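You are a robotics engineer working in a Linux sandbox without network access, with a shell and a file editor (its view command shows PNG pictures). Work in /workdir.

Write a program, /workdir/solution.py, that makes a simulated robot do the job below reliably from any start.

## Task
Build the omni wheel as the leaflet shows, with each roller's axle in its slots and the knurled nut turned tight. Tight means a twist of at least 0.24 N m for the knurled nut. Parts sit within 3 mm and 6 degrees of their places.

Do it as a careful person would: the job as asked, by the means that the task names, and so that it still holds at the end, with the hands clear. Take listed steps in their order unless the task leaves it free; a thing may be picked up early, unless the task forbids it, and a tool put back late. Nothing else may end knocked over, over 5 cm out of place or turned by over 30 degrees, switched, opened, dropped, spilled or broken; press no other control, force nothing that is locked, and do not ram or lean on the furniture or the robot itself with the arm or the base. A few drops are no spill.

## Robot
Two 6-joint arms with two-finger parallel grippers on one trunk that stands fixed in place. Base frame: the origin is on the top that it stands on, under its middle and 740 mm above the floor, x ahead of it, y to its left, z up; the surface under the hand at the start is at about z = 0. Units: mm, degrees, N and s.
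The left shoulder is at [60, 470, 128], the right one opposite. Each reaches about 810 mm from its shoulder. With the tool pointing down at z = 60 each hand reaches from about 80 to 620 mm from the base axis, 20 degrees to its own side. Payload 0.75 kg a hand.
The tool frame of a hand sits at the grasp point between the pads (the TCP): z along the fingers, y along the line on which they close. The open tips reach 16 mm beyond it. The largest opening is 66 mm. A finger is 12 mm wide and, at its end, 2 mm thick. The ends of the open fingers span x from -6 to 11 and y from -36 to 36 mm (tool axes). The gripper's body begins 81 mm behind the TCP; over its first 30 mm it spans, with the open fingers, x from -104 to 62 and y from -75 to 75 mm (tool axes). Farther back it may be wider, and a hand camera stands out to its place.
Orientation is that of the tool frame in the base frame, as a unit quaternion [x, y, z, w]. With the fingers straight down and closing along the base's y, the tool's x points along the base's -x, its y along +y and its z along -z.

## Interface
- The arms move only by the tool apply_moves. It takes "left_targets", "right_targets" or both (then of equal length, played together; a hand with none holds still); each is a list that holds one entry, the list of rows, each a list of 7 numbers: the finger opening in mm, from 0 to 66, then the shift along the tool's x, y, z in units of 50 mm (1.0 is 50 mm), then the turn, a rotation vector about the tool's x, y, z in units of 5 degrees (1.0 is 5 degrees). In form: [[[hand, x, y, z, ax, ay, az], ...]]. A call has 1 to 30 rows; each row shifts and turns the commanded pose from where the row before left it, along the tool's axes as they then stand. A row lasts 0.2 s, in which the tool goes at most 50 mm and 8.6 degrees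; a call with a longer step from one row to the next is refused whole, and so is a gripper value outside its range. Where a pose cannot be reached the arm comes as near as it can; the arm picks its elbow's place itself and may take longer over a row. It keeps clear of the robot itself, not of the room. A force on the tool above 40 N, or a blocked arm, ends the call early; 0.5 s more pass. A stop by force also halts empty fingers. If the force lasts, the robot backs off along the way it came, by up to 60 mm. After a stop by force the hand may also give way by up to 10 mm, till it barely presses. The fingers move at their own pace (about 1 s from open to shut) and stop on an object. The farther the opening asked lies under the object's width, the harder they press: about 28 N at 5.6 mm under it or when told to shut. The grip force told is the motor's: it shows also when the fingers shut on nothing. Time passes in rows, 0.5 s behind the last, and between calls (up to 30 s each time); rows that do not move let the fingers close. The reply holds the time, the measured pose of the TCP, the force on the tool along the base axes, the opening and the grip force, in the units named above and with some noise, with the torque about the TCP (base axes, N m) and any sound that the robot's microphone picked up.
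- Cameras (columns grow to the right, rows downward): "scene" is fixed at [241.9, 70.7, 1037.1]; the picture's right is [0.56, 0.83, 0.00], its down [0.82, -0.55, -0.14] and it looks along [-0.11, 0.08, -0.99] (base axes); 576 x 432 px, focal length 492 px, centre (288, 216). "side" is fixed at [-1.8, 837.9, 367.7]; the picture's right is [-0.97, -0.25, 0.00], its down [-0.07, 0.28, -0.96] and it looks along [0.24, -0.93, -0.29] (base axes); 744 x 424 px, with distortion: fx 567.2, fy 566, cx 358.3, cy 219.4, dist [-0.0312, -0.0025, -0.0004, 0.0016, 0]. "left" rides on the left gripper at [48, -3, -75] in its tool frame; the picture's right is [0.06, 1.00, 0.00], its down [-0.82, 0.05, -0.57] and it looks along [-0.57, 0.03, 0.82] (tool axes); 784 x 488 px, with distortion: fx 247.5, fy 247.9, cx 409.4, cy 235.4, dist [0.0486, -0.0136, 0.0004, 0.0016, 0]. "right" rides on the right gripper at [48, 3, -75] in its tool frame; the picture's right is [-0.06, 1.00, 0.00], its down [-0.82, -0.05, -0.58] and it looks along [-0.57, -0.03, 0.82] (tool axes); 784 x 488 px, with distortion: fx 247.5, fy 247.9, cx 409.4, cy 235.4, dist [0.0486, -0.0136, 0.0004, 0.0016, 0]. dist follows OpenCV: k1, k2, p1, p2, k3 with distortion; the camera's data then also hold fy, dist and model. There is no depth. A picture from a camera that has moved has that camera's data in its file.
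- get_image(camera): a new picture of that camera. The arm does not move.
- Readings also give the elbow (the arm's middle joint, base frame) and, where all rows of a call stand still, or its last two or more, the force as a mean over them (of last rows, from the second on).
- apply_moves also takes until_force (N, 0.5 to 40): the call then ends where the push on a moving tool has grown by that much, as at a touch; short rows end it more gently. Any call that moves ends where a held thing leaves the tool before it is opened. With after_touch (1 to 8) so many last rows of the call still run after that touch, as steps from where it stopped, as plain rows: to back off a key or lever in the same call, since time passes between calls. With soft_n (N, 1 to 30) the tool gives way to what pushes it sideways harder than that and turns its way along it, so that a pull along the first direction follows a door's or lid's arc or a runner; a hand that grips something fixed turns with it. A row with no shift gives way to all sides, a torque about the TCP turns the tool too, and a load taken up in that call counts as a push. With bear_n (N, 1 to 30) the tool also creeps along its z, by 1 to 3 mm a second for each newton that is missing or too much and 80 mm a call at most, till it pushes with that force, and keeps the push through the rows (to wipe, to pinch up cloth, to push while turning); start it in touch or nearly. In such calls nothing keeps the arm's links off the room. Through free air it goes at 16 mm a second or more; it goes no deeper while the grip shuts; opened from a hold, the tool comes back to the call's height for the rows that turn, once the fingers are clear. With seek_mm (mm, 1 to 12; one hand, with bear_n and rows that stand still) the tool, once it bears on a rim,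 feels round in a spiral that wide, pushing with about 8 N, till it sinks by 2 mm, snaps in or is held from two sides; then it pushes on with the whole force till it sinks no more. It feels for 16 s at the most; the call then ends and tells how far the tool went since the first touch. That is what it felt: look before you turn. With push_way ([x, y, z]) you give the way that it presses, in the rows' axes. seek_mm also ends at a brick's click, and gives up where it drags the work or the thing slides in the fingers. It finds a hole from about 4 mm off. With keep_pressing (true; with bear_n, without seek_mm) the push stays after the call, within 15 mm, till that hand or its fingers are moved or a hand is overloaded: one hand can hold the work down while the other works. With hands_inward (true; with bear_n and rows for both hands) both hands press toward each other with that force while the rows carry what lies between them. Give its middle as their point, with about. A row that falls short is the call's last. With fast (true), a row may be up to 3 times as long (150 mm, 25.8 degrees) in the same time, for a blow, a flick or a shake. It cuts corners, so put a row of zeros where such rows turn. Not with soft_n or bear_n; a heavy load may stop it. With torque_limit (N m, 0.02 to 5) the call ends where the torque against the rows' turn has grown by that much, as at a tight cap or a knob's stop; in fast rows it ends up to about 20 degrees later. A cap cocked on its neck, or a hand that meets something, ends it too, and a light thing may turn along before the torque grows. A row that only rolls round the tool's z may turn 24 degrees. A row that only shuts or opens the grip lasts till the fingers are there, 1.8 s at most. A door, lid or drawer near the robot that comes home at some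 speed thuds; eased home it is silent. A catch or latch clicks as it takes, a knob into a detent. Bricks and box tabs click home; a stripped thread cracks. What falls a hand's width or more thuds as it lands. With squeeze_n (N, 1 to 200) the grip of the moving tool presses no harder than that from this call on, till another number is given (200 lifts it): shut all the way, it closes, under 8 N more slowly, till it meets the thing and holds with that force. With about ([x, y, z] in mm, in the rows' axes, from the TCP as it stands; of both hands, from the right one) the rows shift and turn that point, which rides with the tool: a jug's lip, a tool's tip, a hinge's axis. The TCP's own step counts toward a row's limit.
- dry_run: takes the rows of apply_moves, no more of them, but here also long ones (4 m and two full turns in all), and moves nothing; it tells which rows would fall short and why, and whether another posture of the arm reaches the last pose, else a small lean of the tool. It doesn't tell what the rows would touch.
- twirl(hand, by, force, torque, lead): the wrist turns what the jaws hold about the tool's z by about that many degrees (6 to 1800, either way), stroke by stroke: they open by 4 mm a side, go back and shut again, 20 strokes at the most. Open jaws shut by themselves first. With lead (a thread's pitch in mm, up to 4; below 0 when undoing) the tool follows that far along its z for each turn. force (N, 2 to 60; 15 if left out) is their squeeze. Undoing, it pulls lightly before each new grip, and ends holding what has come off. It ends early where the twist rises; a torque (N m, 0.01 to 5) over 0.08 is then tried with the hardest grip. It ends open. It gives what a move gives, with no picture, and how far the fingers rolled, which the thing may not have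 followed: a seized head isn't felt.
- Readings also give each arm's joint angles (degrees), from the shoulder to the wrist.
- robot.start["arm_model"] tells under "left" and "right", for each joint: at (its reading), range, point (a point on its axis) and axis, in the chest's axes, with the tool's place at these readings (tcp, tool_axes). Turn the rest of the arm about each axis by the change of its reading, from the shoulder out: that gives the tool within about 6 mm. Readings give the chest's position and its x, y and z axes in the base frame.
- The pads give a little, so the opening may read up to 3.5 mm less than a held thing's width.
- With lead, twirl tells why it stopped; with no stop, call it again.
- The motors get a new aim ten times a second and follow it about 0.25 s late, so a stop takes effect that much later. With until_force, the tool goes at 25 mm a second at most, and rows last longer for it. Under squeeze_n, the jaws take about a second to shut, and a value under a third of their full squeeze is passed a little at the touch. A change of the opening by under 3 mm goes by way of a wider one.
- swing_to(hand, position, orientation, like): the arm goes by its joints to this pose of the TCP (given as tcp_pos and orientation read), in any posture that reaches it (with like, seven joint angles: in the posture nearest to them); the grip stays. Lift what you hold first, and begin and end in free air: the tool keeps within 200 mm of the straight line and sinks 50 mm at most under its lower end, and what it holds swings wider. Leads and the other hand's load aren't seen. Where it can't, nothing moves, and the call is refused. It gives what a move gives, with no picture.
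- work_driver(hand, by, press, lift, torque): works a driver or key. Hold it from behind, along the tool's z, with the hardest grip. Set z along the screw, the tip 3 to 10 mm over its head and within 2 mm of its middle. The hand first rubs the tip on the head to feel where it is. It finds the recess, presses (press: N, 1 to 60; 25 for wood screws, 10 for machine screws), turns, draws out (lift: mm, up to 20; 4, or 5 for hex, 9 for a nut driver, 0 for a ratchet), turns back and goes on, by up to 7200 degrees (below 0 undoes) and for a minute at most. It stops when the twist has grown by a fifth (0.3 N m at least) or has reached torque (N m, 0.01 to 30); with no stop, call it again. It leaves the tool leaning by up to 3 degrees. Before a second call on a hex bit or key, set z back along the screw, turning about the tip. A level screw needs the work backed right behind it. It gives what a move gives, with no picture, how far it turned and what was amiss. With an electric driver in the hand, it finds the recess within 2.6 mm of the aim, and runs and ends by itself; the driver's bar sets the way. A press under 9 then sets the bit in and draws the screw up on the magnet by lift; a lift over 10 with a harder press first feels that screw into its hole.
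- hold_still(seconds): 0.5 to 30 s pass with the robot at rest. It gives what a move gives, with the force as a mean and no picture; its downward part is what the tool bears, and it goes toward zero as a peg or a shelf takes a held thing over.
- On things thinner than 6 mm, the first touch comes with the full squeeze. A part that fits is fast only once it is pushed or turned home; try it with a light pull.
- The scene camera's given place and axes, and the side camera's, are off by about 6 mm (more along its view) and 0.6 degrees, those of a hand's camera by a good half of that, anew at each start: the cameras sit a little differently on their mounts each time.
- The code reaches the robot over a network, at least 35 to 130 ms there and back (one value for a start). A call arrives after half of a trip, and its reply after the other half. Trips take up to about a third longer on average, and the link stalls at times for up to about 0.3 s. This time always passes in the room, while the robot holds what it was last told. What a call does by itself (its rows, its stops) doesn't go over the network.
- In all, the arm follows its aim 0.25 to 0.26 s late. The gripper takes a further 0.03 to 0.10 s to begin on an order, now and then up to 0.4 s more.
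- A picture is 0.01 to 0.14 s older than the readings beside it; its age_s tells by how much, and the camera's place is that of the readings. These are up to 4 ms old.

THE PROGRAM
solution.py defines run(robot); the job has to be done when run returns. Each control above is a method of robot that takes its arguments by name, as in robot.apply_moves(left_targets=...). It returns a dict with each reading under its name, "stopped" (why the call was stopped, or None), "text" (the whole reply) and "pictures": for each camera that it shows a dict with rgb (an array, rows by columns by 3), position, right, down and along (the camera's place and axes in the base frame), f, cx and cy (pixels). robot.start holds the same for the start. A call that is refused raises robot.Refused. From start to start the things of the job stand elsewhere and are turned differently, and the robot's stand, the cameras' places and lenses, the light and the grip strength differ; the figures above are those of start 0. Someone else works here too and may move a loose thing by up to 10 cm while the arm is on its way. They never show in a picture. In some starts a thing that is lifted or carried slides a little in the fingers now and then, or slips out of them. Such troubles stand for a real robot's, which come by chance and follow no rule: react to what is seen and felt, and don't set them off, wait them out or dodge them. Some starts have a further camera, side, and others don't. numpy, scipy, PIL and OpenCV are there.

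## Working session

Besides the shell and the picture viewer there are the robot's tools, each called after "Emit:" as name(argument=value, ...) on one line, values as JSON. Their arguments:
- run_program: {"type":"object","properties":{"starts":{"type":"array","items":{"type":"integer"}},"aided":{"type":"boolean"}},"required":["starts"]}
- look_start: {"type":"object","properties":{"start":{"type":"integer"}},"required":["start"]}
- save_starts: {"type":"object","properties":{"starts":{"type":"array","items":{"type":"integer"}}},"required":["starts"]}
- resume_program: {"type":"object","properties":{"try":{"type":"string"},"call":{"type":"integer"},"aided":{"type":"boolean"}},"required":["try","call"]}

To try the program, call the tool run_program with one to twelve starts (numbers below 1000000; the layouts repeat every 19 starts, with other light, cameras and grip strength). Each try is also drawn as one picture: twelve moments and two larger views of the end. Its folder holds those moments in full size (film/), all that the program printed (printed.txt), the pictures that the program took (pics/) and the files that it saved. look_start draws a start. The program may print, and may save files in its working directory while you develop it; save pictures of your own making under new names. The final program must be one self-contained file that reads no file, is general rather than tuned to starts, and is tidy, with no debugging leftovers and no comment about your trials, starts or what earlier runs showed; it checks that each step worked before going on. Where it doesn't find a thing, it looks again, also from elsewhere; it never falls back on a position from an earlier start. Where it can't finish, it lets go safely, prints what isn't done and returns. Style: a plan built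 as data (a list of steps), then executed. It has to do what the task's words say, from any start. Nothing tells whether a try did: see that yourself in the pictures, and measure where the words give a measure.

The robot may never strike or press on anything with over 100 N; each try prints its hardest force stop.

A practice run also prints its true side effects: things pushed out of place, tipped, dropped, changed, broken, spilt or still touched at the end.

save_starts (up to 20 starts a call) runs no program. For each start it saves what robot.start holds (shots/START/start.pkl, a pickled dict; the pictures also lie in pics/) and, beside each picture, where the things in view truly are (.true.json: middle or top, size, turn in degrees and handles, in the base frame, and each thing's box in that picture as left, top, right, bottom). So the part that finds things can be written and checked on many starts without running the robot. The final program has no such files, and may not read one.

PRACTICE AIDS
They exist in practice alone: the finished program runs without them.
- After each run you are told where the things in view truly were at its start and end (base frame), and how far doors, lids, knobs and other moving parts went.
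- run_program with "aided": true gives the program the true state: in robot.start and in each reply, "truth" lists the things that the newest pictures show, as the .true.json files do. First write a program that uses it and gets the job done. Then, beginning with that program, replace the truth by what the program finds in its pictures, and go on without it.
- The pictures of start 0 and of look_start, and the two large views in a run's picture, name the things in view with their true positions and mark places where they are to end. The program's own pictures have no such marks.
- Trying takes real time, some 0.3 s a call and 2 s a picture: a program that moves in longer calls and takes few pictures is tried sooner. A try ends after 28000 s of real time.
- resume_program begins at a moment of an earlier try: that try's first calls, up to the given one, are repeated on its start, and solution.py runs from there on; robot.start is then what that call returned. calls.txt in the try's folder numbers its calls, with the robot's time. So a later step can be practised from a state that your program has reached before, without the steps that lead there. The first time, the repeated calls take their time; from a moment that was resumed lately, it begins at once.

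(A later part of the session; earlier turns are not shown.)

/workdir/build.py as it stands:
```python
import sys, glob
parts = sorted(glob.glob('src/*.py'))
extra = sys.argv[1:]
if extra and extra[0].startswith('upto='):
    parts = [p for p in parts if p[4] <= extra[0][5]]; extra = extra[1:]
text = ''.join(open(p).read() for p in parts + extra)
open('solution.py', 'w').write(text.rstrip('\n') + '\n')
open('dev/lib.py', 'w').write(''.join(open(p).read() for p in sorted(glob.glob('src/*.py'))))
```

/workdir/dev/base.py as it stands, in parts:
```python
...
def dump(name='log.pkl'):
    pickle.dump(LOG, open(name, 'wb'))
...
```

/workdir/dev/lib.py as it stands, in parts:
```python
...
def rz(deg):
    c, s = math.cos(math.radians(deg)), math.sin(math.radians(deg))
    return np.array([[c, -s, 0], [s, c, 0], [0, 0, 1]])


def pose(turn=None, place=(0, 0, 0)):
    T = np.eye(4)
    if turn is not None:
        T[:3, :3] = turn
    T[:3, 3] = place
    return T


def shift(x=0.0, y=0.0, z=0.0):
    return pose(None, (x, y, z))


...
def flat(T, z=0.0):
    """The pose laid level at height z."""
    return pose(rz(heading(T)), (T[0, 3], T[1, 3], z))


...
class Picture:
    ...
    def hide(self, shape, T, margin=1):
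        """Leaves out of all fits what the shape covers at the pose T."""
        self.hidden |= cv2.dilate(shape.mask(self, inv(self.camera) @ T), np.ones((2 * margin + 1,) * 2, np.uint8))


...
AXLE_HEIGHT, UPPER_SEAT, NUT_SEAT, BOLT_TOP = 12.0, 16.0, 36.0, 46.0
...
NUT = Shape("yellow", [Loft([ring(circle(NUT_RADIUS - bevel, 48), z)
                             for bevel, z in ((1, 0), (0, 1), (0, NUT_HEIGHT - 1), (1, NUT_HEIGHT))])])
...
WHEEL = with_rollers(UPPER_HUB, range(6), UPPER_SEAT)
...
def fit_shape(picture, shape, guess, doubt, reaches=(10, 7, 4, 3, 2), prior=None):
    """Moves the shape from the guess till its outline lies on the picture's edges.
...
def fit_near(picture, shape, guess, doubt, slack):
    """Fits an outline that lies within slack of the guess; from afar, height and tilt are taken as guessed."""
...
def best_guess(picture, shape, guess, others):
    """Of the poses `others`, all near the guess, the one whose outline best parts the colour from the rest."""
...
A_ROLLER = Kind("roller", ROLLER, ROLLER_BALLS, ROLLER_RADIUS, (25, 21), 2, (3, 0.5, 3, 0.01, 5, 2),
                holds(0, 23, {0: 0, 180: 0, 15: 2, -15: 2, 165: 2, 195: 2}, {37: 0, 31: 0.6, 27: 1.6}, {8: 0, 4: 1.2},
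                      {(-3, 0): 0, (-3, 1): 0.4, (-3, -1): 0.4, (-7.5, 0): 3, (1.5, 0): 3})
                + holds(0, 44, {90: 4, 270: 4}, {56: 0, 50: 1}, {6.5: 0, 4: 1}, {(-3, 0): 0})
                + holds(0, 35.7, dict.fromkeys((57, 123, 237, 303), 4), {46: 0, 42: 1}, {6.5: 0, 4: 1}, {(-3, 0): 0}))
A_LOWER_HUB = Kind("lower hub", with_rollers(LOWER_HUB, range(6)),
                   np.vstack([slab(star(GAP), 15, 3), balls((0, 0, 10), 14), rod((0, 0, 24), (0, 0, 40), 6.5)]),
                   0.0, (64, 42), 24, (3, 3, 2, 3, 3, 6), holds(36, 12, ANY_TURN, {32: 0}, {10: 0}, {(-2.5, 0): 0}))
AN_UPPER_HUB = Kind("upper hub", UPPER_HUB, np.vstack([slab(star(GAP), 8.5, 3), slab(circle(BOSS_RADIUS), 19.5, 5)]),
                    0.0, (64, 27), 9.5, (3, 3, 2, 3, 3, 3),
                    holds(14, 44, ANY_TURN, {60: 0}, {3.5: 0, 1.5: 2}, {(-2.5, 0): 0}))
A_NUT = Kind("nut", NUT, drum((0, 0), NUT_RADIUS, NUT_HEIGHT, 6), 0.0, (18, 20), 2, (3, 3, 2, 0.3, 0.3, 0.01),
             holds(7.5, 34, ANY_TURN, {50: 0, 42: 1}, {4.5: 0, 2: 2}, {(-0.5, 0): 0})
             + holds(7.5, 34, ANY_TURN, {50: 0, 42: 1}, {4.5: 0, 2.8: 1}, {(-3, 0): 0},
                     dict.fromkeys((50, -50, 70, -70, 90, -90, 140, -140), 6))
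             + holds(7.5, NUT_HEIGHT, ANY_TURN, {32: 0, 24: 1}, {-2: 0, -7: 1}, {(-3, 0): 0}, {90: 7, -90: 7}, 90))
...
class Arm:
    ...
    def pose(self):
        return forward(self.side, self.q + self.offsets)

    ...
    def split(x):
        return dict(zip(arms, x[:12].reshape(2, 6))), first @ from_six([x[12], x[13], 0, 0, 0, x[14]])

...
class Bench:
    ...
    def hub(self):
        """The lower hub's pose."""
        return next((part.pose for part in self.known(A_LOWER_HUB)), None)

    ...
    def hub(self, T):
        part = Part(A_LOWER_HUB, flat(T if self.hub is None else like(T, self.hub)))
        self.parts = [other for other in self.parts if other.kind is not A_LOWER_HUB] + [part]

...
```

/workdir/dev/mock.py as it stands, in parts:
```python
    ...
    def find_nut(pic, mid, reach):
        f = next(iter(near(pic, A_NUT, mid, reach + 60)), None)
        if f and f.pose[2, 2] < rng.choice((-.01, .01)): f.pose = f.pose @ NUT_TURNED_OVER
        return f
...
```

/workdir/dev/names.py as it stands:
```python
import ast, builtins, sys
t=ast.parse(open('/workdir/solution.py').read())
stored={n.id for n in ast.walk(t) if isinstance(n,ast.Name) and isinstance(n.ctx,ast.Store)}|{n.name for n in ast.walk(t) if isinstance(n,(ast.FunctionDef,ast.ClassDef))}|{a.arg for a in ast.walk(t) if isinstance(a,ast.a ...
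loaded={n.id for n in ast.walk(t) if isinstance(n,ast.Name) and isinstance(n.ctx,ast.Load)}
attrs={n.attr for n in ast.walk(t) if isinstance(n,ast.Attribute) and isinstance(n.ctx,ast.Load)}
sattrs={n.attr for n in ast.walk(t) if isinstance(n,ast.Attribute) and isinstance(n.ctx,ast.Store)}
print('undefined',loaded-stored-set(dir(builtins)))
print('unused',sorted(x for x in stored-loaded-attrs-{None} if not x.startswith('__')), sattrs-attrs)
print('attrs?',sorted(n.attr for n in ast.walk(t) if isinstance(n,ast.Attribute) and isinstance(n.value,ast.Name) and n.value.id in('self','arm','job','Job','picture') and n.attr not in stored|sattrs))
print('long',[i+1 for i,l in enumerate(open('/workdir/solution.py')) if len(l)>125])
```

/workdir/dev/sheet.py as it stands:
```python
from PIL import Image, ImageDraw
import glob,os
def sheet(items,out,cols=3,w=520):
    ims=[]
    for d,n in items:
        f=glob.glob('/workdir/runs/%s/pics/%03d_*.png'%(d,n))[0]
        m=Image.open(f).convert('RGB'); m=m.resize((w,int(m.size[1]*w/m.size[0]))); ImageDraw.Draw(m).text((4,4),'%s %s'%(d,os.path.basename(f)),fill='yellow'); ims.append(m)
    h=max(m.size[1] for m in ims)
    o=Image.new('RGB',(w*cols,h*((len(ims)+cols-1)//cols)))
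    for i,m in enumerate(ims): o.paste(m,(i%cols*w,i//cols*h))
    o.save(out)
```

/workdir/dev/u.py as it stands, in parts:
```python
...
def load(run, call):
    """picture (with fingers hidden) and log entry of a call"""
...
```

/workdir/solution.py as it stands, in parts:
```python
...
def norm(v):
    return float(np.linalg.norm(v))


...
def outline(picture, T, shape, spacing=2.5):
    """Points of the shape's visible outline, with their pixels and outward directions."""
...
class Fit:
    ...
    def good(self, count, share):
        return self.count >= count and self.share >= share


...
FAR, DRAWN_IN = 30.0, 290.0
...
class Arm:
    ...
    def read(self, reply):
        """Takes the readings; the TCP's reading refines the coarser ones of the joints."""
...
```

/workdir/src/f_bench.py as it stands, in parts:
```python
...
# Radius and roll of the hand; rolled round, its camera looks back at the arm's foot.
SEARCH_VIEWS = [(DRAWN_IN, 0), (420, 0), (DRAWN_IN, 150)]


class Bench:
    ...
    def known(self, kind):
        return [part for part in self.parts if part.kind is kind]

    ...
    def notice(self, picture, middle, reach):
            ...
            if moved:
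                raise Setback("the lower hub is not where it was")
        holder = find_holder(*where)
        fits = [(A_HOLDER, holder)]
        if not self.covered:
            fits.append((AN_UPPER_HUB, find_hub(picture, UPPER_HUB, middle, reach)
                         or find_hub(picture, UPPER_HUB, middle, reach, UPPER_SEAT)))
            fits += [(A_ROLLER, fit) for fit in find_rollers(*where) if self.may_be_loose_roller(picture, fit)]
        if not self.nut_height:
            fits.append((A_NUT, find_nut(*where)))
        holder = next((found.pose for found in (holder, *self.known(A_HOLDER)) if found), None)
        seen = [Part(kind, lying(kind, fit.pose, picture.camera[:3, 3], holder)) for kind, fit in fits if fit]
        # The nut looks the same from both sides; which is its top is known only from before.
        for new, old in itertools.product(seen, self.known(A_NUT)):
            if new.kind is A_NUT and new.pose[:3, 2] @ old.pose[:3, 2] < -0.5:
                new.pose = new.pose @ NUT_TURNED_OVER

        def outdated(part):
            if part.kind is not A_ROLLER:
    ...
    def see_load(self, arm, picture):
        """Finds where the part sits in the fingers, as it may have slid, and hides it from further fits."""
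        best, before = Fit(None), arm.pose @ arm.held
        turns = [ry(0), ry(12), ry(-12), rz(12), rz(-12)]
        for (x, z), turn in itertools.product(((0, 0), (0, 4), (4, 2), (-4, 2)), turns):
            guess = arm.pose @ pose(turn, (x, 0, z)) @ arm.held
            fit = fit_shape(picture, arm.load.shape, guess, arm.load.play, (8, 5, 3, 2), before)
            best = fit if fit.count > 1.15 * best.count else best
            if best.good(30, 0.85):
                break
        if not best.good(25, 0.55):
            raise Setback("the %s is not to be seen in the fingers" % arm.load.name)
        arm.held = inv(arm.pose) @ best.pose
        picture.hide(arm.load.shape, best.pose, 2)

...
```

```bash
cd /workdir/dev; cat > t_margin.py <<'E'
from u import *
import os, collections, multiprocessing as mp
def one(d):
    out=[]
    try: L=pickle.load(open(d+'/log.pkl','rb'))
    except Exception: return out
    name=os.path.basename(d)
    for k,e in enumerate(L):
        if len(e)<8: continue
        s=e[7]; T={t['name']:t for t in e[6] or []}
        try:
            if s['load'] and s['held'] is not None and e[2] and e[2][-1]!='take':
                p,_=load(name,e[0]); kind={'nut':A_NUT,'roller':A_ROLLER,'upper hub':AN_UPPER_HUB,'lower hub':A_LOWER_HUB}[s['load']]
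                g=e[3]@s['held']; f=fit_shape(p,kind.shape,g,kind.play,(8,5,3,2),g)
                out.append(('held '+s['load'],f.share,f.count,name,e[0]))
            elif s['nut'] and e[2] and e[2][0] in('run_nut_down','tighten') and k%2==0:
                p,_=load(name,e[0]); hub=s['hub']; free=p.hidden.copy()
                p.hide(NUT,hub@shift(z=s['nut']),6); top=hub@shift(z=UPPER_SEAT)
                g=best_guess(p,WHEEL,top,[top@pose(rz(t)) for t in range(-30,30,3)])
                f=fit_near(p,WHEEL,g,(3,3,2,.5,.5,5),5); out.append(('wheel',f.share,f.count,name,e[0]))
                p.hidden=free; p.camera=shift(z=UPPER_SEAT-f.pose[2,3])@p.camera; hub=flat(f.pose)
                f=max((fit_shape(p,NUT,hub@shift(z=z),(2,2,4,1,1,.01),(6,4,3,2)) for z in np.linspace(NUT_SEAT,BOLT_TOP,3)),key=lambda f:f.count)
                out.append(('nut on bolt',f.share,f.count,name,e[0]))
        except Exception as x: pass
    return out
if __name__=='__main__':
    R=sum(mp.Pool(2).map(one,sorted(glob.glob('/workdir/runs/0[34][056]_start*'))),[])
    pickle.dump(R,open('/tmp/margin.pkl','wb'))
    for kind in sorted({r[0] for r in R}):
        r=sorted((x[1:] for x in R if x[0]==kind))
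        print(kind,len(r),'share',np.percentile([x[0] for x in r],[1,5,25,50]),'count',np.percentile([x[1] for x in r],[1,5,25,50]))
        print('   ',[('%.2f'%x[0],x[1],x[2][:3]+'_'+x[2][9:],x[3]) for x in r[:8]])
E
OMP_NUM_THREADS=1 timeout 560 python3 t_margin.py
```

```text
held lower hub 19 share [0.83 0.86 0.89 0.94] count [250.42 264.1  280.5  287.  ]
    [('0.83', 247, '036_96', 940), ('0.86', 266, '036_96', 886), ('0.88', 281, '036_96', 831), ('0.88', 280, '035_79', 324), ('0.89', 297, '040_123', 57), ('0.89', 281, '036_96', 777), ('0.89', 292, '036_96', 718), ('0.89', 270, '036_91', 370)]
held nut 158 share [0.57 0.6  0.78 0.86] count [39.14 48.   59.   67.  ]
    [('0.51', 33, '036_88', 548), ('0.56', 42, '036_89', 528), ('0.58', 38, '036_97', 591), ('0.58', 45, '035_76', 550), ('0.59', 47, '036_91', 779), ('0.59', 49, '035_76', 546), ('0.59', 48, '036_88', 644), ('0.59', 48, '036_93', 586)]
held roller 513 share [0.65 0.82 0.96 1.  ] count [36.12 48.   55.   59.  ]
    [('0.28', 16, '035_87', 185), ('0.58', 33, '035_84', 306), ('0.60', 34, '035_84', 289), ('0.60', 33, '035_84', 279), ('0.65', 36, '035_84', 269), ('0.65', 36, '035_84', 296), ('0.66', 40, '036_93', 446), ('0.66', 37, '035_84', 287)]
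held upper hub 68 share [0.87 0.91 0.95 0.97] count [440.14 486.35 520.5  542.  ]
    [('0.83', 412, '040_129', 359), ('0.89', 454, '040_128', 380), ('0.89', 511, '040_126', 323), ('0.91', 510, '040_120', 284), ('0.91', 507, '036_92', 519), ('0.91', 516, '040_125', 300), ('0.92', 486, '036_91', 681), ('0.93', 524, '040_127', 286)]
nut on bolt 312 share [0.65 0.69 0.78 0.83] count [66.33 76.55 90.   96.  ]
    [('0.60', 72, '036_92', 668), ('0.63', 74, '035_81', 426), ('0.64', 75, '036_94', 597), ('0.65', 74, '036_88', 786), ('0.65', 76, '036_88', 733), ('0.65', 79, '036_93', 771), ('0.66', 80, '035_81', 404), ('0.66', 77, '040_128', 447)]
wheel 312 share [0.77 0.81 0.86 0.88] count [196.88 222.55 250.   264.  ]
    [('0.75', 189, '040_130', 422), ('0.75', 196, '036_93', 734), ('0.77', 186, '040_125', 372), ('0.77', 242, '040_125', 461), ('0.78', 215, '035_77', 413), ('0.79', 216, '035_81', 436), ('0.79', 196, '040_130', 330), ('0.79', 237, '036_91', 897)]
```

```bash
cd /workdir; cat dev/ed.py | head -20; python3 - <<'E'
import re
p='src/f_bench.py'; s=open(p).read()
a='''        if not self.nut_height:
            fits.append((A_NUT, find_nut(*where)))
'''
b='''        # Away from where the nut can have got to, yellow is the bin's or the leaflet's.
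        if not self.nut_height and all(norm(nut.pose[:2, 3] - middle) < reach + STRAY for nut in self.known(A_NUT)):
            fits.append((A_NUT, find_nut(*where)))
'''
assert s.count(a)==1; s=s.replace(a,b)
a='''        if not best.good(25, 0.55):
'''
b='''        # The nut's side mirrors what lies under it, which blurs that part of its outline.
        if not best.good(25, 0.4 if arm.load is A_NUT else 0.55):
'''
assert s.count(a)==1; s=s.replace(a,b)
a='''SEARCH_VIEWS = [(DRAWN_IN, 0), (420, 0), (DRAWN_IN, 150)]
'''
b=a+'''# How far someone else may move a loose part.
STRAY = 100.0
'''
assert s.count(a)==1; s=s.replace(a,b)
open(p,'w').write(s)
E
python3 build.py; python3 dev/names.py | tail -3; cd /tmp/mk; (timeout 520 python3 /workdir/dev/mock.py 3 9 /workdir/solution.py 2>&1 | tail -5) & (timeout 520 python3 /workdir/dev/mock.py 9 15 /workdir/solution.py 2>&1 | tail -5); wait
```

```text
def sub(path, old, new):
    path='/workdir/src/'+path+'.py'
    s=open(path).read(); assert s.count(old)==1, (path, old, s.count(old)); open(path,'w').write(s.replace(old,new))
def between(path, start, end, new):
    """replace from start up to (not including) end"""
    path='/workdir/src/'+path+'.py'
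    s=open(path).read(); assert s.count(start)==1, (path, start, s.count(start))
    i=s.index(start); j=s.index(end,i+1) if end else len(s)
    open(path,'w').write(s[:i]+new+s[j:])
unused ['_', 'run'] set()
attrs? []
long []
11 L11 ok t822 n442 d36 8s dropped roller at 127,20 t0 @198; HIT left -7 at 126,38,24 @199 [('roller', [128.0, 21.0])] in run>free_hands>draw_up>back_off>glide>follow>play; dropped nut at 297,-121 t0 @307; moved nut to 342,-119 @309 | 
14 L14 ok t1010 n552 d7 9s moved lower hub to 327,-36 @120; HIT left -6 at 292,1,19 @140 [('roller', [297.0, 29.0])] in run>add_roller>fetch>lay_aside>put_down>let_go>set_grip>play; dropped nut at 338,-118 t180 @328; nut180; nut90 | 
ok 6 of 6
ok 6 of 6
```

Emit:
run_program(starts=[412,413,414,415,416,417,418,419,420,421,422,423], aided=false)

```text
start 412: the program ran to its end; ended at 763 s after 459 calls; force stops 0; side effects: none; picture: runs/042_start412/film.png
truly, at the start (base frame, mm): lower hub middle [305.0, 20.0, 23.0], turned -78.0 degrees; roller middle [512.0, 216.0, 12.0], turned 179.0 degrees; roller middle [190.0, 205.0, 12.0], turned -32.0 degrees; roller middle [339.0, 126.0, 12.0], turned -99.0 degrees; roller middle [182.0, -1.0, 12.0], turned -75.0 degrees; roller middle [202.0, 324.0, 12.0], turned 80.0 degrees; roller middle [432.0, 200.0, 12.0], turned 90.0 degrees; upper hub middle [309.0, -154.0, 10.0], turned -174.0 degrees; knurled nut middle [389.0, -297.0, 8.0], turned 173.0 degrees; roller holder middle [305.0, 230.0, 10.0], turned -90.0 degrees; leaflet middle [572.0, -45.0, 133.0], turned -94.0 degrees
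truly, at the end (base frame, mm): lower hub middle [292.0, 30.0, 23.0], turned -90.0 degrees; roller middle [247.0, 4.0, 13.0], turned -60.0 degrees; roller middle [292.0, 83.0, 13.0], turned 0.0 degrees; roller middle [337.0, 57.0, 13.0], turned -60.0 degrees; roller middle [247.0, 56.0, 13.0], turned -120.0 degrees; roller middle [292.0, -22.0, 13.0], turned -180.0 degrees; roller middle [337.0, 5.0, 13.0], turned -120.0 degrees; upper hub middle [292.0, 30.0, 26.0], turned -90.0 degrees; knurled nut middle [292.0, 30.0, 43.0], turned 90.0 degrees; roller holder middle [305.0, 230.0, 10.0], turned -90.0 degrees; parts bin middle [590.0, 500.0, 63.0], turned -90.0 degrees; tape measure middle [640.0, -440.0, 33.0], turned -65.0 degrees
The wheel is built and its nut is tight.

start 413: the program ran to its end; ended at 938 s after 569 calls; force stops 0; side effects: none; picture: runs/042_start413/film.png
truly, at the start (base frame, mm): lower hub middle [312.0, -128.0, 23.0], turned 5.0 degrees; roller middle [298.0, 238.0, 12.0], turned -59.0 degrees; roller middle [116.0, 147.0, 12.0], turned 119.0 degrees; roller middle [148.0, 26.0, 12.0], turned 89.0 degrees; roller middle [515.0, 190.0, 12.0], turned 169.0 degrees; roller middle [455.0, -40.0, 12.0], turned 147.0 degrees; roller middle [191.0, 191.0, 12.0], turned 96.0 degrees; upper hub middle [310.0, -369.0, 10.0], turned 112.0 degrees; knurled nut middle [168.0, -243.0, 8.0], turned 170.0 degrees; roller holder middle [305.0, 130.0, 10.0], turned -90.0 degrees; leaflet middle [604.0, -73.0, 133.0], turned -88.0 degrees; parts bin middle [590.0, 400.0, 63.0], turned -90.0 degrees
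truly, at the end (base frame, mm): lower hub middle [274.0, -173.0, 23.0], turned -111.0 degrees; roller middle [325.0, -165.0, 13.0], turned 99.0 degrees; roller middle [292.0, -124.0, 13.0], turned 159.0 degrees; roller middle [256.0, -222.0, 13.0], turned 159.0 degrees; roller middle [241.0, -133.0, 13.0], turned 39.0 degrees; roller middle [223.0, -181.0, 13.0], turned -81.0 degrees; roller middle [307.0, -214.0, 13.0], turned -141.0 degrees; upper hub middle [274.0, -173.0, 26.0], turned -51.0 degrees; knurled nut middle [274.0, -173.0, 43.0], turned 110.0 degrees; parts bin middle [590.0, 400.0, 63.0], turned -90.0 degrees; roller holder middle [305.0, 130.0, 10.0], turned -90.0 degrees; tape measure middle [640.0, -540.0, 33.0], turned -65.0 degrees
Setback (lay roller 1 in its slots): the roller is not where it was
The wheel is built and its nut is tight.

start 414: the program ran to its end; ended at 145 s after 63 calls; force stops 0; side effects: none; picture: runs/042_start414/film.png
truly, at the start (base frame, mm): lower hub middle [364.0, -10.0, 23.0], turned 20.0 degrees; roller middle [212.0, 102.0, 12.0], turned -135.0 degrees; roller middle [265.0, 263.0, 17.0], turned 26.0 degrees; roller middle [376.0, 344.0, 12.0], turned -156.0 degrees; roller middle [457.0, 273.0, 12.0], turned 98.0 degrees; roller middle [417.0, 164.0, 12.0], turned 9.0 degrees; roller middle [120.0, 277.0, 12.0], turned 153.0 degrees; upper hub middle [154.0, -130.0, 10.0], turned -141.0 degrees; knurled nut middle [393.0, -280.0, 8.0], turned -116.0 degrees; leaflet middle [591.0, -46.0, 133.0], turned -89.0 degrees; roller holder middle [305.0, 230.0, 10.0], turned -90.0 degrees
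truly, at the end (base frame, mm): lower hub middle [402.0, 57.0, 23.0], turned 24.0 degrees; roller middle [212.0, 102.0, 12.0], turned -135.0 degrees; roller middle [265.0, 263.0, 17.0], turned 26.0 degrees; roller middle [376.0, 344.0, 12.0], turned -156.0 degrees; roller middle [457.0, 273.0, 12.0], turned 98.0 degrees; roller middle [417.0, 164.0, 12.0], turned 9.0 degrees; roller middle [120.0, 277.0, 12.0], turned 153.0 degrees; upper hub middle [154.0, -130.0, 10.0], turned -141.0 degrees; knurled nut middle [393.0, -280.0, 8.0], turned -116.0 degrees; roller holder middle [305.0, 230.0, 10.0], turned -90.0 degrees; parts bin middle [590.0, 500.0, 63.0], turned -90.0 degrees; tape measure middle [640.0, -440.0, 33.0], turned -65.0 degrees
Setback (calibrate the arms): the views of the lower hub do not agree
Setback (calibrate the arms): the views of the lower hub do not agree
Setback (calibrate the arms): the views of the lower hub do not agree
Setback (calibrate the arms): the views of the lower hub do not agree
Setback (calibrate the arms): the views of the lower hub do not agree
Not done: calibrate the arms, look the wheel over, give the lower hub room, lay roller 1 in its slots, lay roller 2 in its slots, lay roller 3 in its slots, lay roller 4 in its slots, lay roller 5 in its slots, lay roller 6 in its slots, check the rollers, put on the upper hub, start the nut, get the nut the right way up, run the nut down, tighten the nut.

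start 415: the program ran to its end; ended at 802 s after 526 calls; force stops 0; side effects: none; picture: runs/042_start415/film.png
truly, at the start (base frame, mm): lower hub middle [285.0, 11.0, 23.0], turned -90.0 degrees; roller middle [169.0, 84.0, 12.0], turned -90.0 degrees; roller middle [107.0, 183.0, 12.0], turned -17.0 degrees; roller middle [396.0, 322.0, 12.0], turned 74.0 degrees; roller middle [189.0, 315.0, 12.0], turned 155.0 degrees; roller middle [449.0, 51.0, 12.0], turned 138.0 degrees; roller middle [307.0, 143.0, 12.0], turned -1.0 degrees; upper hub middle [337.0, -158.0, 10.0], turned -170.0 degrees; knurled nut middle [150.0, -277.0, 8.0], turned -153.0 degrees; roller holder middle [305.0, 230.0, 10.0], turned -90.0 degrees; leaflet middle [606.0, 47.0, 133.0], turned -92.0 degrees; parts bin middle [590.0, 500.0, 63.0], turned -90.0 degrees
truly, at the end (base frame, mm): lower hub middle [275.0, 9.0, 23.0], turned -116.0 degrees; roller middle [246.0, 53.0, 13.0], turned -147.0 degrees; roller middle [251.0, -38.0, 13.0], turned -27.0 degrees; roller middle [326.0, 13.0, 13.0], turned 94.0 degrees; roller middle [223.0, 6.0, 13.0], turned 93.0 degrees; roller middle [303.0, -34.0, 13.0], turned 34.0 degrees; roller middle [297.0, 55.0, 13.0], turned -27.0 degrees; upper hub middle [274.0, 9.0, 26.0], turned -117.0 degrees; knurled nut middle [275.0, 9.0, 43.0], turned 87.0 degrees; roller holder middle [305.0, 230.0, 10.0], turned -90.0 degrees; parts bin middle [590.0, 500.0, 63.0], turned -90.0 degrees; tape measure middle [640.0, -440.0, 33.0], turned -65.0 degrees
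Setback (lay roller 2 in its slots): the fingers did not close on the roller
The wheel is built and its nut is tight.

start 416: the program ran to its end; ended at 127 s after 47 calls; force stops 0; side effects: none; picture: runs/042_start416/film.png
truly, at the start (base frame, mm): lower hub middle [247.0, -18.0, 23.0], turned -84.0 degrees; roller middle [2.0, 122.0, 12.0], turned -146.0 degrees; roller middle [349.0, -84.0, 12.0], turned -84.0 degrees; roller middle [68.0, 119.0, 12.0], turned -7.0 degrees; roller middle [283.0, 346.0, 12.0], turned 61.0 degrees; roller middle [120.0, 70.0, 12.0], turned 164.0 degrees; roller middle [435.0, 270.0, 12.0], turned -158.0 degrees; upper hub middle [214.0, -245.0, 10.0], turned -8.0 degrees; knurled nut middle [384.0, -263.0, 8.0], turned 35.0 degrees; leaflet middle [532.0, -10.0, 133.0], turned -89.0 degrees; roller holder middle [255.0, 180.0, 10.0], turned -90.0 degrees; parts bin middle [540.0, 450.0, 63.0], turned -90.0 degrees
truly, at the end (base frame, mm): lower hub middle [228.0, 33.0, 23.0], turned -84.0 degrees; roller middle [2.0, 122.0, 12.0], turned -146.0 degrees; roller middle [349.0, -84.0, 12.0], turned -84.0 degrees; roller middle [68.0, 119.0, 12.0], turned -7.0 degrees; roller middle [283.0, 346.0, 12.0], turned 61.0 degrees; roller middle [120.0, 70.0, 12.0], turned 164.0 degrees; roller middle [435.0, 270.0, 12.0], turned -158.0 degrees; upper hub middle [214.0, -245.0, 10.0], turned -8.0 degrees; knurled nut middle [384.0, -263.0, 8.0], turned 35.0 degrees; parts bin middle [540.0, 450.0, 63.0], turned -90.0 degrees; roller holder middle [255.0, 180.0, 10.0], turned -90.0 degrees; tape measure middle [590.0, -490.0, 33.0], turned -65.0 degrees
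Setback (calibrate the arms): the views of the lower hub do not agree
Setback (calibrate the arms): the views of the lower hub do not agree
Setback (calibrate the arms): the views of the lower hub do not agree
Setback (calibrate the arms): the views of the lower hub do not agree
Setback (calibrate the arms): the views of the lower hub do not agree
Not done: calibrate the arms, look the wheel over, lay roller 1 in its slots, lay roller 2 in its slots, lay roller 3 in its slots, lay roller 4 in its slots, lay roller 5 in its slots, lay roller 6 in its slots, check the rollers, put on the upper hub, start the nut, get the nut the right way up, run the nut down, tighten the nut.

start 417: the program ran to its end; ended at 866 s after 527 calls; force stops 0; side effects: none; picture: runs/042_start417/film.png
truly, at the start (base frame, mm): lower hub middle [260.0, 36.0, 23.0], turned -21.0 degrees; roller middle [389.0, 90.0, 12.0], turned 82.0 degrees; roller middle [103.0, 198.0, 12.0], turned -25.0 degrees; roller middle [337.0, 360.0, 12.0], turned 119.0 degrees; roller middle [269.0, 363.0, 12.0], turned 158.0 degrees; roller middle [95.0, 43.0, 12.0], turned 105.0 degrees; roller middle [402.0, 202.0, 12.0], turned -97.0 degrees; upper hub middle [316.0, -171.0, 10.0], turned 42.0 degrees; knurled nut middle [166.0, -254.0, 8.0], turned 0.0 degrees; leaflet middle [574.0, 6.0, 133.0], turned -97.0 degrees; roller holder middle [305.0, 230.0, 10.0], turned -90.0 degrees; parts bin middle [590.0, 500.0, 63.0], turned -90.0 degrees
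truly, at the end (base frame, mm): lower hub middle [258.0, 49.0, 23.0], turned -48.0 degrees; roller middle [309.0, 60.0, 13.0], turned 102.0 degrees; roller middle [293.0, 10.0, 13.0], turned -138.0 degrees; roller middle [242.0, -1.0, 13.0], turned 162.0 degrees; roller middle [223.0, 87.0, 13.0], turned 42.0 degrees; roller middle [207.0, 37.0, 13.0], turned -78.0 degrees; roller middle [274.0, 99.0, 13.0], turned -18.0 degrees; upper hub middle [258.0, 49.0, 26.0], turned -48.0 degrees; knurled nut middle [258.0, 49.0, 43.0], turned 29.0 degrees; roller holder middle [305.0, 230.0, 10.0], turned -90.0 degrees; parts bin middle [590.0, 500.0, 63.0], turned -90.0 degrees; tape measure middle [640.0, -440.0, 33.0], turned -65.0 degrees
Setback (lay roller 6 in its slots): the roller is not where it was
Setback (lay roller 6 in its slots): no roller is to be seen
The wheel is built and its nut is tight.

start 418: the program ran to its end; ended at 928 s after 578 calls; force stops 0; side effects: none; picture: runs/042_start418/film.png
truly, at the start (base frame, mm): lower hub middle [173.0, -14.0, 23.0], turned 20.0 degrees; roller middle [246.0, 99.0, 12.0], turned 168.0 degrees; roller middle [333.0, 134.0, 12.0], turned -76.0 degrees; roller middle [58.0, 248.0, 12.0], turned -45.0 degrees; roller middle [200.0, 345.0, 12.0], turned 179.0 degrees; roller middle [18.0, 170.0, 12.0], turned 122.0 degrees; roller middle [381.0, 285.0, 12.0], turned -131.0 degrees; upper hub middle [257.0, -190.0, 10.0], turned -1.0 degrees; knurled nut middle [184.0, -312.0, 8.0], turned 109.0 degrees; leaflet middle [477.0, -19.0, 133.0], turned -95.0 degrees; roller holder middle [205.0, 230.0, 10.0], turned -90.0 degrees; parts bin middle [490.0, 500.0, 63.0], turned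 -90.0 degrees
truly, at the end (base frame, mm): lower hub middle [159.0, -60.0, 23.0], turned -59.0 degrees; roller middle [211.0, -59.0, 13.0], turned 91.0 degrees; roller middle [186.0, -105.0, 13.0], turned 31.0 degrees; roller middle [134.0, -106.0, 13.0], turned 151.0 degrees; roller middle [106.0, -62.0, 13.0], turned 91.0 degrees; roller middle [184.0, -14.0, 13.0], turned -29.0 degrees; roller middle [131.0, -16.0, 13.0], turned -149.0 degrees; upper hub middle [159.0, -60.0, 26.0], turned -119.0 degrees; knurled nut middle [159.0, -60.0, 43.0], turned 101.0 degrees; parts bin middle [490.0, 500.0, 63.0], turned -90.0 degrees; tape measure middle [540.0, -440.0, 33.0], turned -65.0 degrees; roller holder middle [205.0, 230.0, 10.0], turned -90.0 degrees
The wheel is built and its nut is tight.

start 419: the program ran to its end; ended at 859 s after 533 calls; force stops 0; side effects: none; picture: runs/042_start419/film.png
truly, at the start (base frame, mm): lower hub middle [203.0, -41.0, 23.0], turned -103.0 degrees; roller middle [91.0, -19.0, 12.0], turned -121.0 degrees; roller middle [281.0, 262.0, 19.0], turned 75.0 degrees; roller middle [216.0, 101.0, 12.0], turned 55.0 degrees; roller middle [397.0, 233.0, 12.0], turned 166.0 degrees; roller middle [98.0, 221.0, 12.0], turned 19.0 degrees; roller middle [384.0, 286.0, 12.0], turned 176.0 degrees; upper hub middle [138.0, -259.0, 10.0], turned 74.0 degrees; knurled nut middle [259.0, -351.0, 8.0], turned 108.0 degrees; leaflet middle [491.0, -48.0, 133.0], turned -91.0 degrees; parts bin middle [540.0, 500.0, 63.0], turned -90.0 degrees; roller holder middle [255.0, 230.0, 10.0], turned -90.0 degrees
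truly, at the end (base frame, mm): lower hub middle [195.0, -64.0, 23.0], turned -127.0 degrees; roller middle [164.0, -105.0, 13.0], turned 143.0 degrees; roller middle [175.0, -15.0, 13.0], turned 23.0 degrees; roller middle [226.0, -21.0, 13.0], turned 143.0 degrees; roller middle [143.0, -58.0, 13.0], turned -97.0 degrees; roller middle [248.0, -69.0, 13.0], turned -97.0 degrees; roller middle [216.0, -111.0, 13.0], turned -157.0 degrees; upper hub middle [195.0, -63.0, 26.0], turned 113.0 degrees; knurled nut middle [195.0, -64.0, 43.0], turned 30.0 degrees; roller holder middle [252.0, 235.0, 10.0], turned -92.0 degrees; parts bin middle [540.0, 500.0, 63.0], turned -90.0 degrees; tape measure middle [590.0, -440.0, 33.0], turned -65.0 degrees
Setback (put on the upper hub): stopped in row 9 (right hand): the held thing left the tool; the commanded pose is now the measured one
The wheel is built and its nut is tight.

start 420: the program ran to its end; ended at 848 s after 522 calls; force stops 0; side effects: none; picture: runs/042_start420/film.png
truly, at the start (base frame, mm): lower hub middle [347.0, -62.0, 23.0], turned 108.0 degrees; roller middle [446.0, 269.0, 12.0], turned 28.0 degrees; roller middle [306.0, 107.0, 12.0], turned -14.0 degrees; roller middle [130.0, 34.0, 12.0], turned 57.0 degrees; roller middle [154.0, 261.0, 12.0], turned -12.0 degrees; roller middle [228.0, -30.0, 12.0], turned 167.0 degrees; roller middle [433.0, 109.0, 12.0], turned -15.0 degrees; upper hub middle [82.0, -176.0, 10.0], turned 75.0 degrees; knurled nut middle [347.0, -226.0, 8.0], turned -155.0 degrees; roller holder middle [305.0, 230.0, 10.0], turned -90.0 degrees; leaflet middle [580.0, -25.0, 133.0], turned -87.0 degrees
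truly, at the end (base frame, mm): lower hub middle [332.0, -86.0, 23.0], turned 93.0 degrees; roller middle [285.0, -63.0, 13.0], turned 63.0 degrees; roller middle [329.0, -34.0, 13.0], turned 3.0 degrees; roller middle [379.0, -109.0, 13.0], turned 63.0 degrees; roller middle [289.0, -115.0, 13.0], turned 123.0 degrees; roller middle [335.0, -138.0, 13.0], turned -177.0 degrees; roller middle [376.0, -57.0, 13.0], turned 123.0 degrees; upper hub middle [332.0, -86.0, 26.0], turned -26.0 degrees; knurled nut middle [332.0, -86.0, 43.0], turned -109.0 degrees; roller holder middle [305.0, 230.0, 10.0], turned -90.0 degrees; parts bin middle [590.0, 500.0, 63.0], turned -90.0 degrees; tape measure middle [640.0, -440.0, 33.0], turned -65.0 degrees
The wheel is built and its nut is tight.

start 421: the program ran to its end; ended at 860 s after 629 calls; force stops 0; side effects: none; picture: runs/042_start421/film.png
truly, at the start (base frame, mm): lower hub middle [150.0, 16.0, 23.0], turned -85.0 degrees; roller middle [99.0, 146.0, 12.0], turned -163.0 degrees; roller middle [18.0, 307.0, 12.0], turned -164.0 degrees; roller middle [-51.0, 155.0, 12.0], turned 124.0 degrees; roller middle [253.0, 66.0, 12.0], turned -75.0 degrees; roller middle [266.0, 215.0, 12.0], turned 15.0 degrees; roller middle [240.0, 334.0, 12.0], turned -118.0 degrees; upper hub middle [190.0, -189.0, 10.0], turned -36.0 degrees; knurled nut middle [16.0, -125.0, 8.0], turned -103.0 degrees; tape measure middle [490.0, -440.0, 33.0], turned -65.0 degrees; parts bin middle [440.0, 500.0, 63.0], turned -90.0 degrees; roller holder middle [155.0, 230.0, 10.0], turned -90.0 degrees
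truly, at the end (base frame, mm): lower hub middle [155.0, 22.0, 23.0], turned -132.0 degrees; roller middle [104.0, 33.0, 13.0], turned -102.0 degrees; roller middle [121.0, -17.0, 13.0], turned -41.0 degrees; roller middle [139.0, 72.0, 13.0], turned -161.0 degrees; roller middle [190.0, 61.0, 13.0], turned -42.0 degrees; roller middle [207.0, 12.0, 13.0], turned 78.0 degrees; roller middle [172.0, -27.0, 13.0], turned -162.0 degrees; upper hub middle [155.0, 22.0, 26.0], turned 168.0 degrees; knurled nut middle [155.0, 22.0, 43.0], turned -62.0 degrees; parts bin middle [440.0, 500.0, 63.0], turned -90.0 degrees; tape measure middle [490.0, -440.0, 33.0], turned -65.0 degrees; roller holder middle [155.0, 230.0, 10.0], turned -90.0 degrees
The wheel is built and its nut is tight.

start 422: the program ran to its end; ended at 828 s after 499 calls; force stops 0; side effects: none; picture: runs/042_start422/film.png
truly, at the start (base frame, mm): lower hub middle [323.0, 7.0, 23.0], turned 22.0 degrees; roller middle [93.0, 149.0, 12.0], turned 86.0 degrees; roller middle [336.0, 121.0, 12.0], turned -11.0 degrees; roller middle [191.0, 48.0, 12.0], turned 12.0 degrees; roller middle [345.0, 355.0, 12.0], turned 32.0 degrees; roller middle [203.0, 359.0, 12.0], turned -53.0 degrees; roller middle [424.0, 209.0, 12.0], turned -71.0 degrees; upper hub middle [310.0, -191.0, 10.0], turned -37.0 degrees; knurled nut middle [313.0, -312.0, 8.0], turned 82.0 degrees; roller holder middle [305.0, 230.0, 10.0], turned -90.0 degrees; leaflet middle [587.0, 16.0, 133.0], turned -85.0 degrees; parts bin middle [590.0, 500.0, 63.0], turned -90.0 degrees
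truly, at the end (base frame, mm): lower hub middle [316.0, 19.0, 23.0], turned -39.0 degrees; roller middle [356.0, -14.0, 13.0], turned 51.0 degrees; roller middle [364.0, 38.0, 13.0], turned -69.0 degrees; roller middle [307.0, -32.0, 13.0], turned -9.0 degrees; roller middle [325.0, 70.0, 13.0], turned 171.0 degrees; roller middle [267.0, 0.0, 13.0], turned 111.0 degrees; roller middle [276.0, 52.0, 13.0], turned 51.0 degrees; upper hub middle [316.0, 19.0, 26.0], turned -159.0 degrees; knurled nut middle [316.0, 19.0, 43.0], turned 111.0 degrees; roller holder middle [305.0, 230.0, 10.0], turned -90.0 degrees; parts bin middle [590.0, 500.0, 63.0], turned -90.0 degrees; tape measure middle [640.0, -440.0, 33.0], turned -65.0 degrees
The wheel is built and its nut is tight.

start 423: the program ran to its end; ended at 828 s after 510 calls; force stops 0; side effects: none; picture: runs/042_start423/film.png
truly, at the start (base frame, mm): lower hub middle [266.0, -76.0, 23.0], turned -110.0 degrees; roller middle [95.0, -93.0, 12.0], turned -102.0 degrees; roller middle [375.0, 11.0, 12.0], turned -82.0 degrees; roller middle [108.0, 141.0, 12.0], turned -29.0 degrees; roller middle [360.0, -287.0, 12.0], turned 176.0 degrees; roller middle [401.0, 263.0, 12.0], turned 57.0 degrees; roller middle [332.0, 238.0, 12.0], turned -156.0 degrees; upper hub middle [210.0, -348.0, 10.0], turned -13.0 degrees; knurled nut middle [388.0, -88.0, 8.0], turned -138.0 degrees; roller holder middle [305.0, 130.0, 10.0], turned -90.0 degrees; leaflet middle [569.0, -66.0, 133.0], turned -94.0 degrees; parts bin middle [590.0, 400.0, 63.0], turned -90.0 degrees
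truly, at the end (base frame, mm): lower hub middle [257.0, -114.0, 23.0], turned -133.0 degrees; roller middle [222.0, -152.0, 13.0], turned 137.0 degrees; roller middle [293.0, -75.0, 13.0], turned -43.0 degrees; roller middle [243.0, -63.0, 13.0], turned -163.0 degrees; roller middle [273.0, -164.0, 13.0], turned -163.0 degrees; roller middle [206.0, -102.0, 13.0], turned 77.0 degrees; roller middle [308.0, -125.0, 13.0], turned -103.0 degrees; upper hub middle [257.0, -114.0, 26.0], turned -73.0 degrees; knurled nut middle [257.0, -114.0, 43.0], turned -108.0 degrees; parts bin middle [590.0, 400.0, 63.0], turned -90.0 degrees; roller holder middle [305.0, 130.0, 10.0], turned -90.0 degrees; tape measure middle [640.0, -540.0, 33.0], turned -65.0 degrees
The wheel is built and its nut is tight.
```

```bash
cd /workdir; for s in 414 416; do ls runs/042_start$s/pics | grep png | tr '\n' ' '; echo; wc -l runs/042_start$s/calls.txt; done; python3 - <<'E'
import sys,glob; sys.path.insert(0,'/workdir/dev')
from sheet import sheet
L=sorted(int(f.split('/')[-1][:3]) for f in glob.glob('/workdir/runs/042_start416/pics/*.png'))
L=[n for n in L if n>0]
sheet([('042_start416',n) for n in L[:20]],'/tmp/a.png',5,320)
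E
```

```text
000_left.png 000_right.png 000_scene.png 000_side.png 009_scene.png 011_left.png 014_left.png 018_right.png 022_left.png 024_left.png 027_left.png 029_left.png 032_left.png 034_left.png 040_scene.png 043_left.png 045_left.png 048_left.png 050_scene.png 053_left.png 055_left.png 058_left.png 060_scene.png 063_left.png 065_left.png 068_left.png 070_scene.png 073_left.png 075_left.png 077_left.png 080_scene.png 
63 runs/042_start414/calls.txt
000_left.png 000_right.png 000_scene.png 000_side.png 009_scene.png 012_left.png 014_left.png 018_right.png 023_left.png 025_left.png 028_left.png 030_left.png 033_left.png 035_left.png 041_scene.png 044_left.png 047_scene.png 050_left.png 053_scene.png 056_left.png 059_scene.png 062_left.png 064_scene.png 
47 runs/042_start416/calls.txt
```

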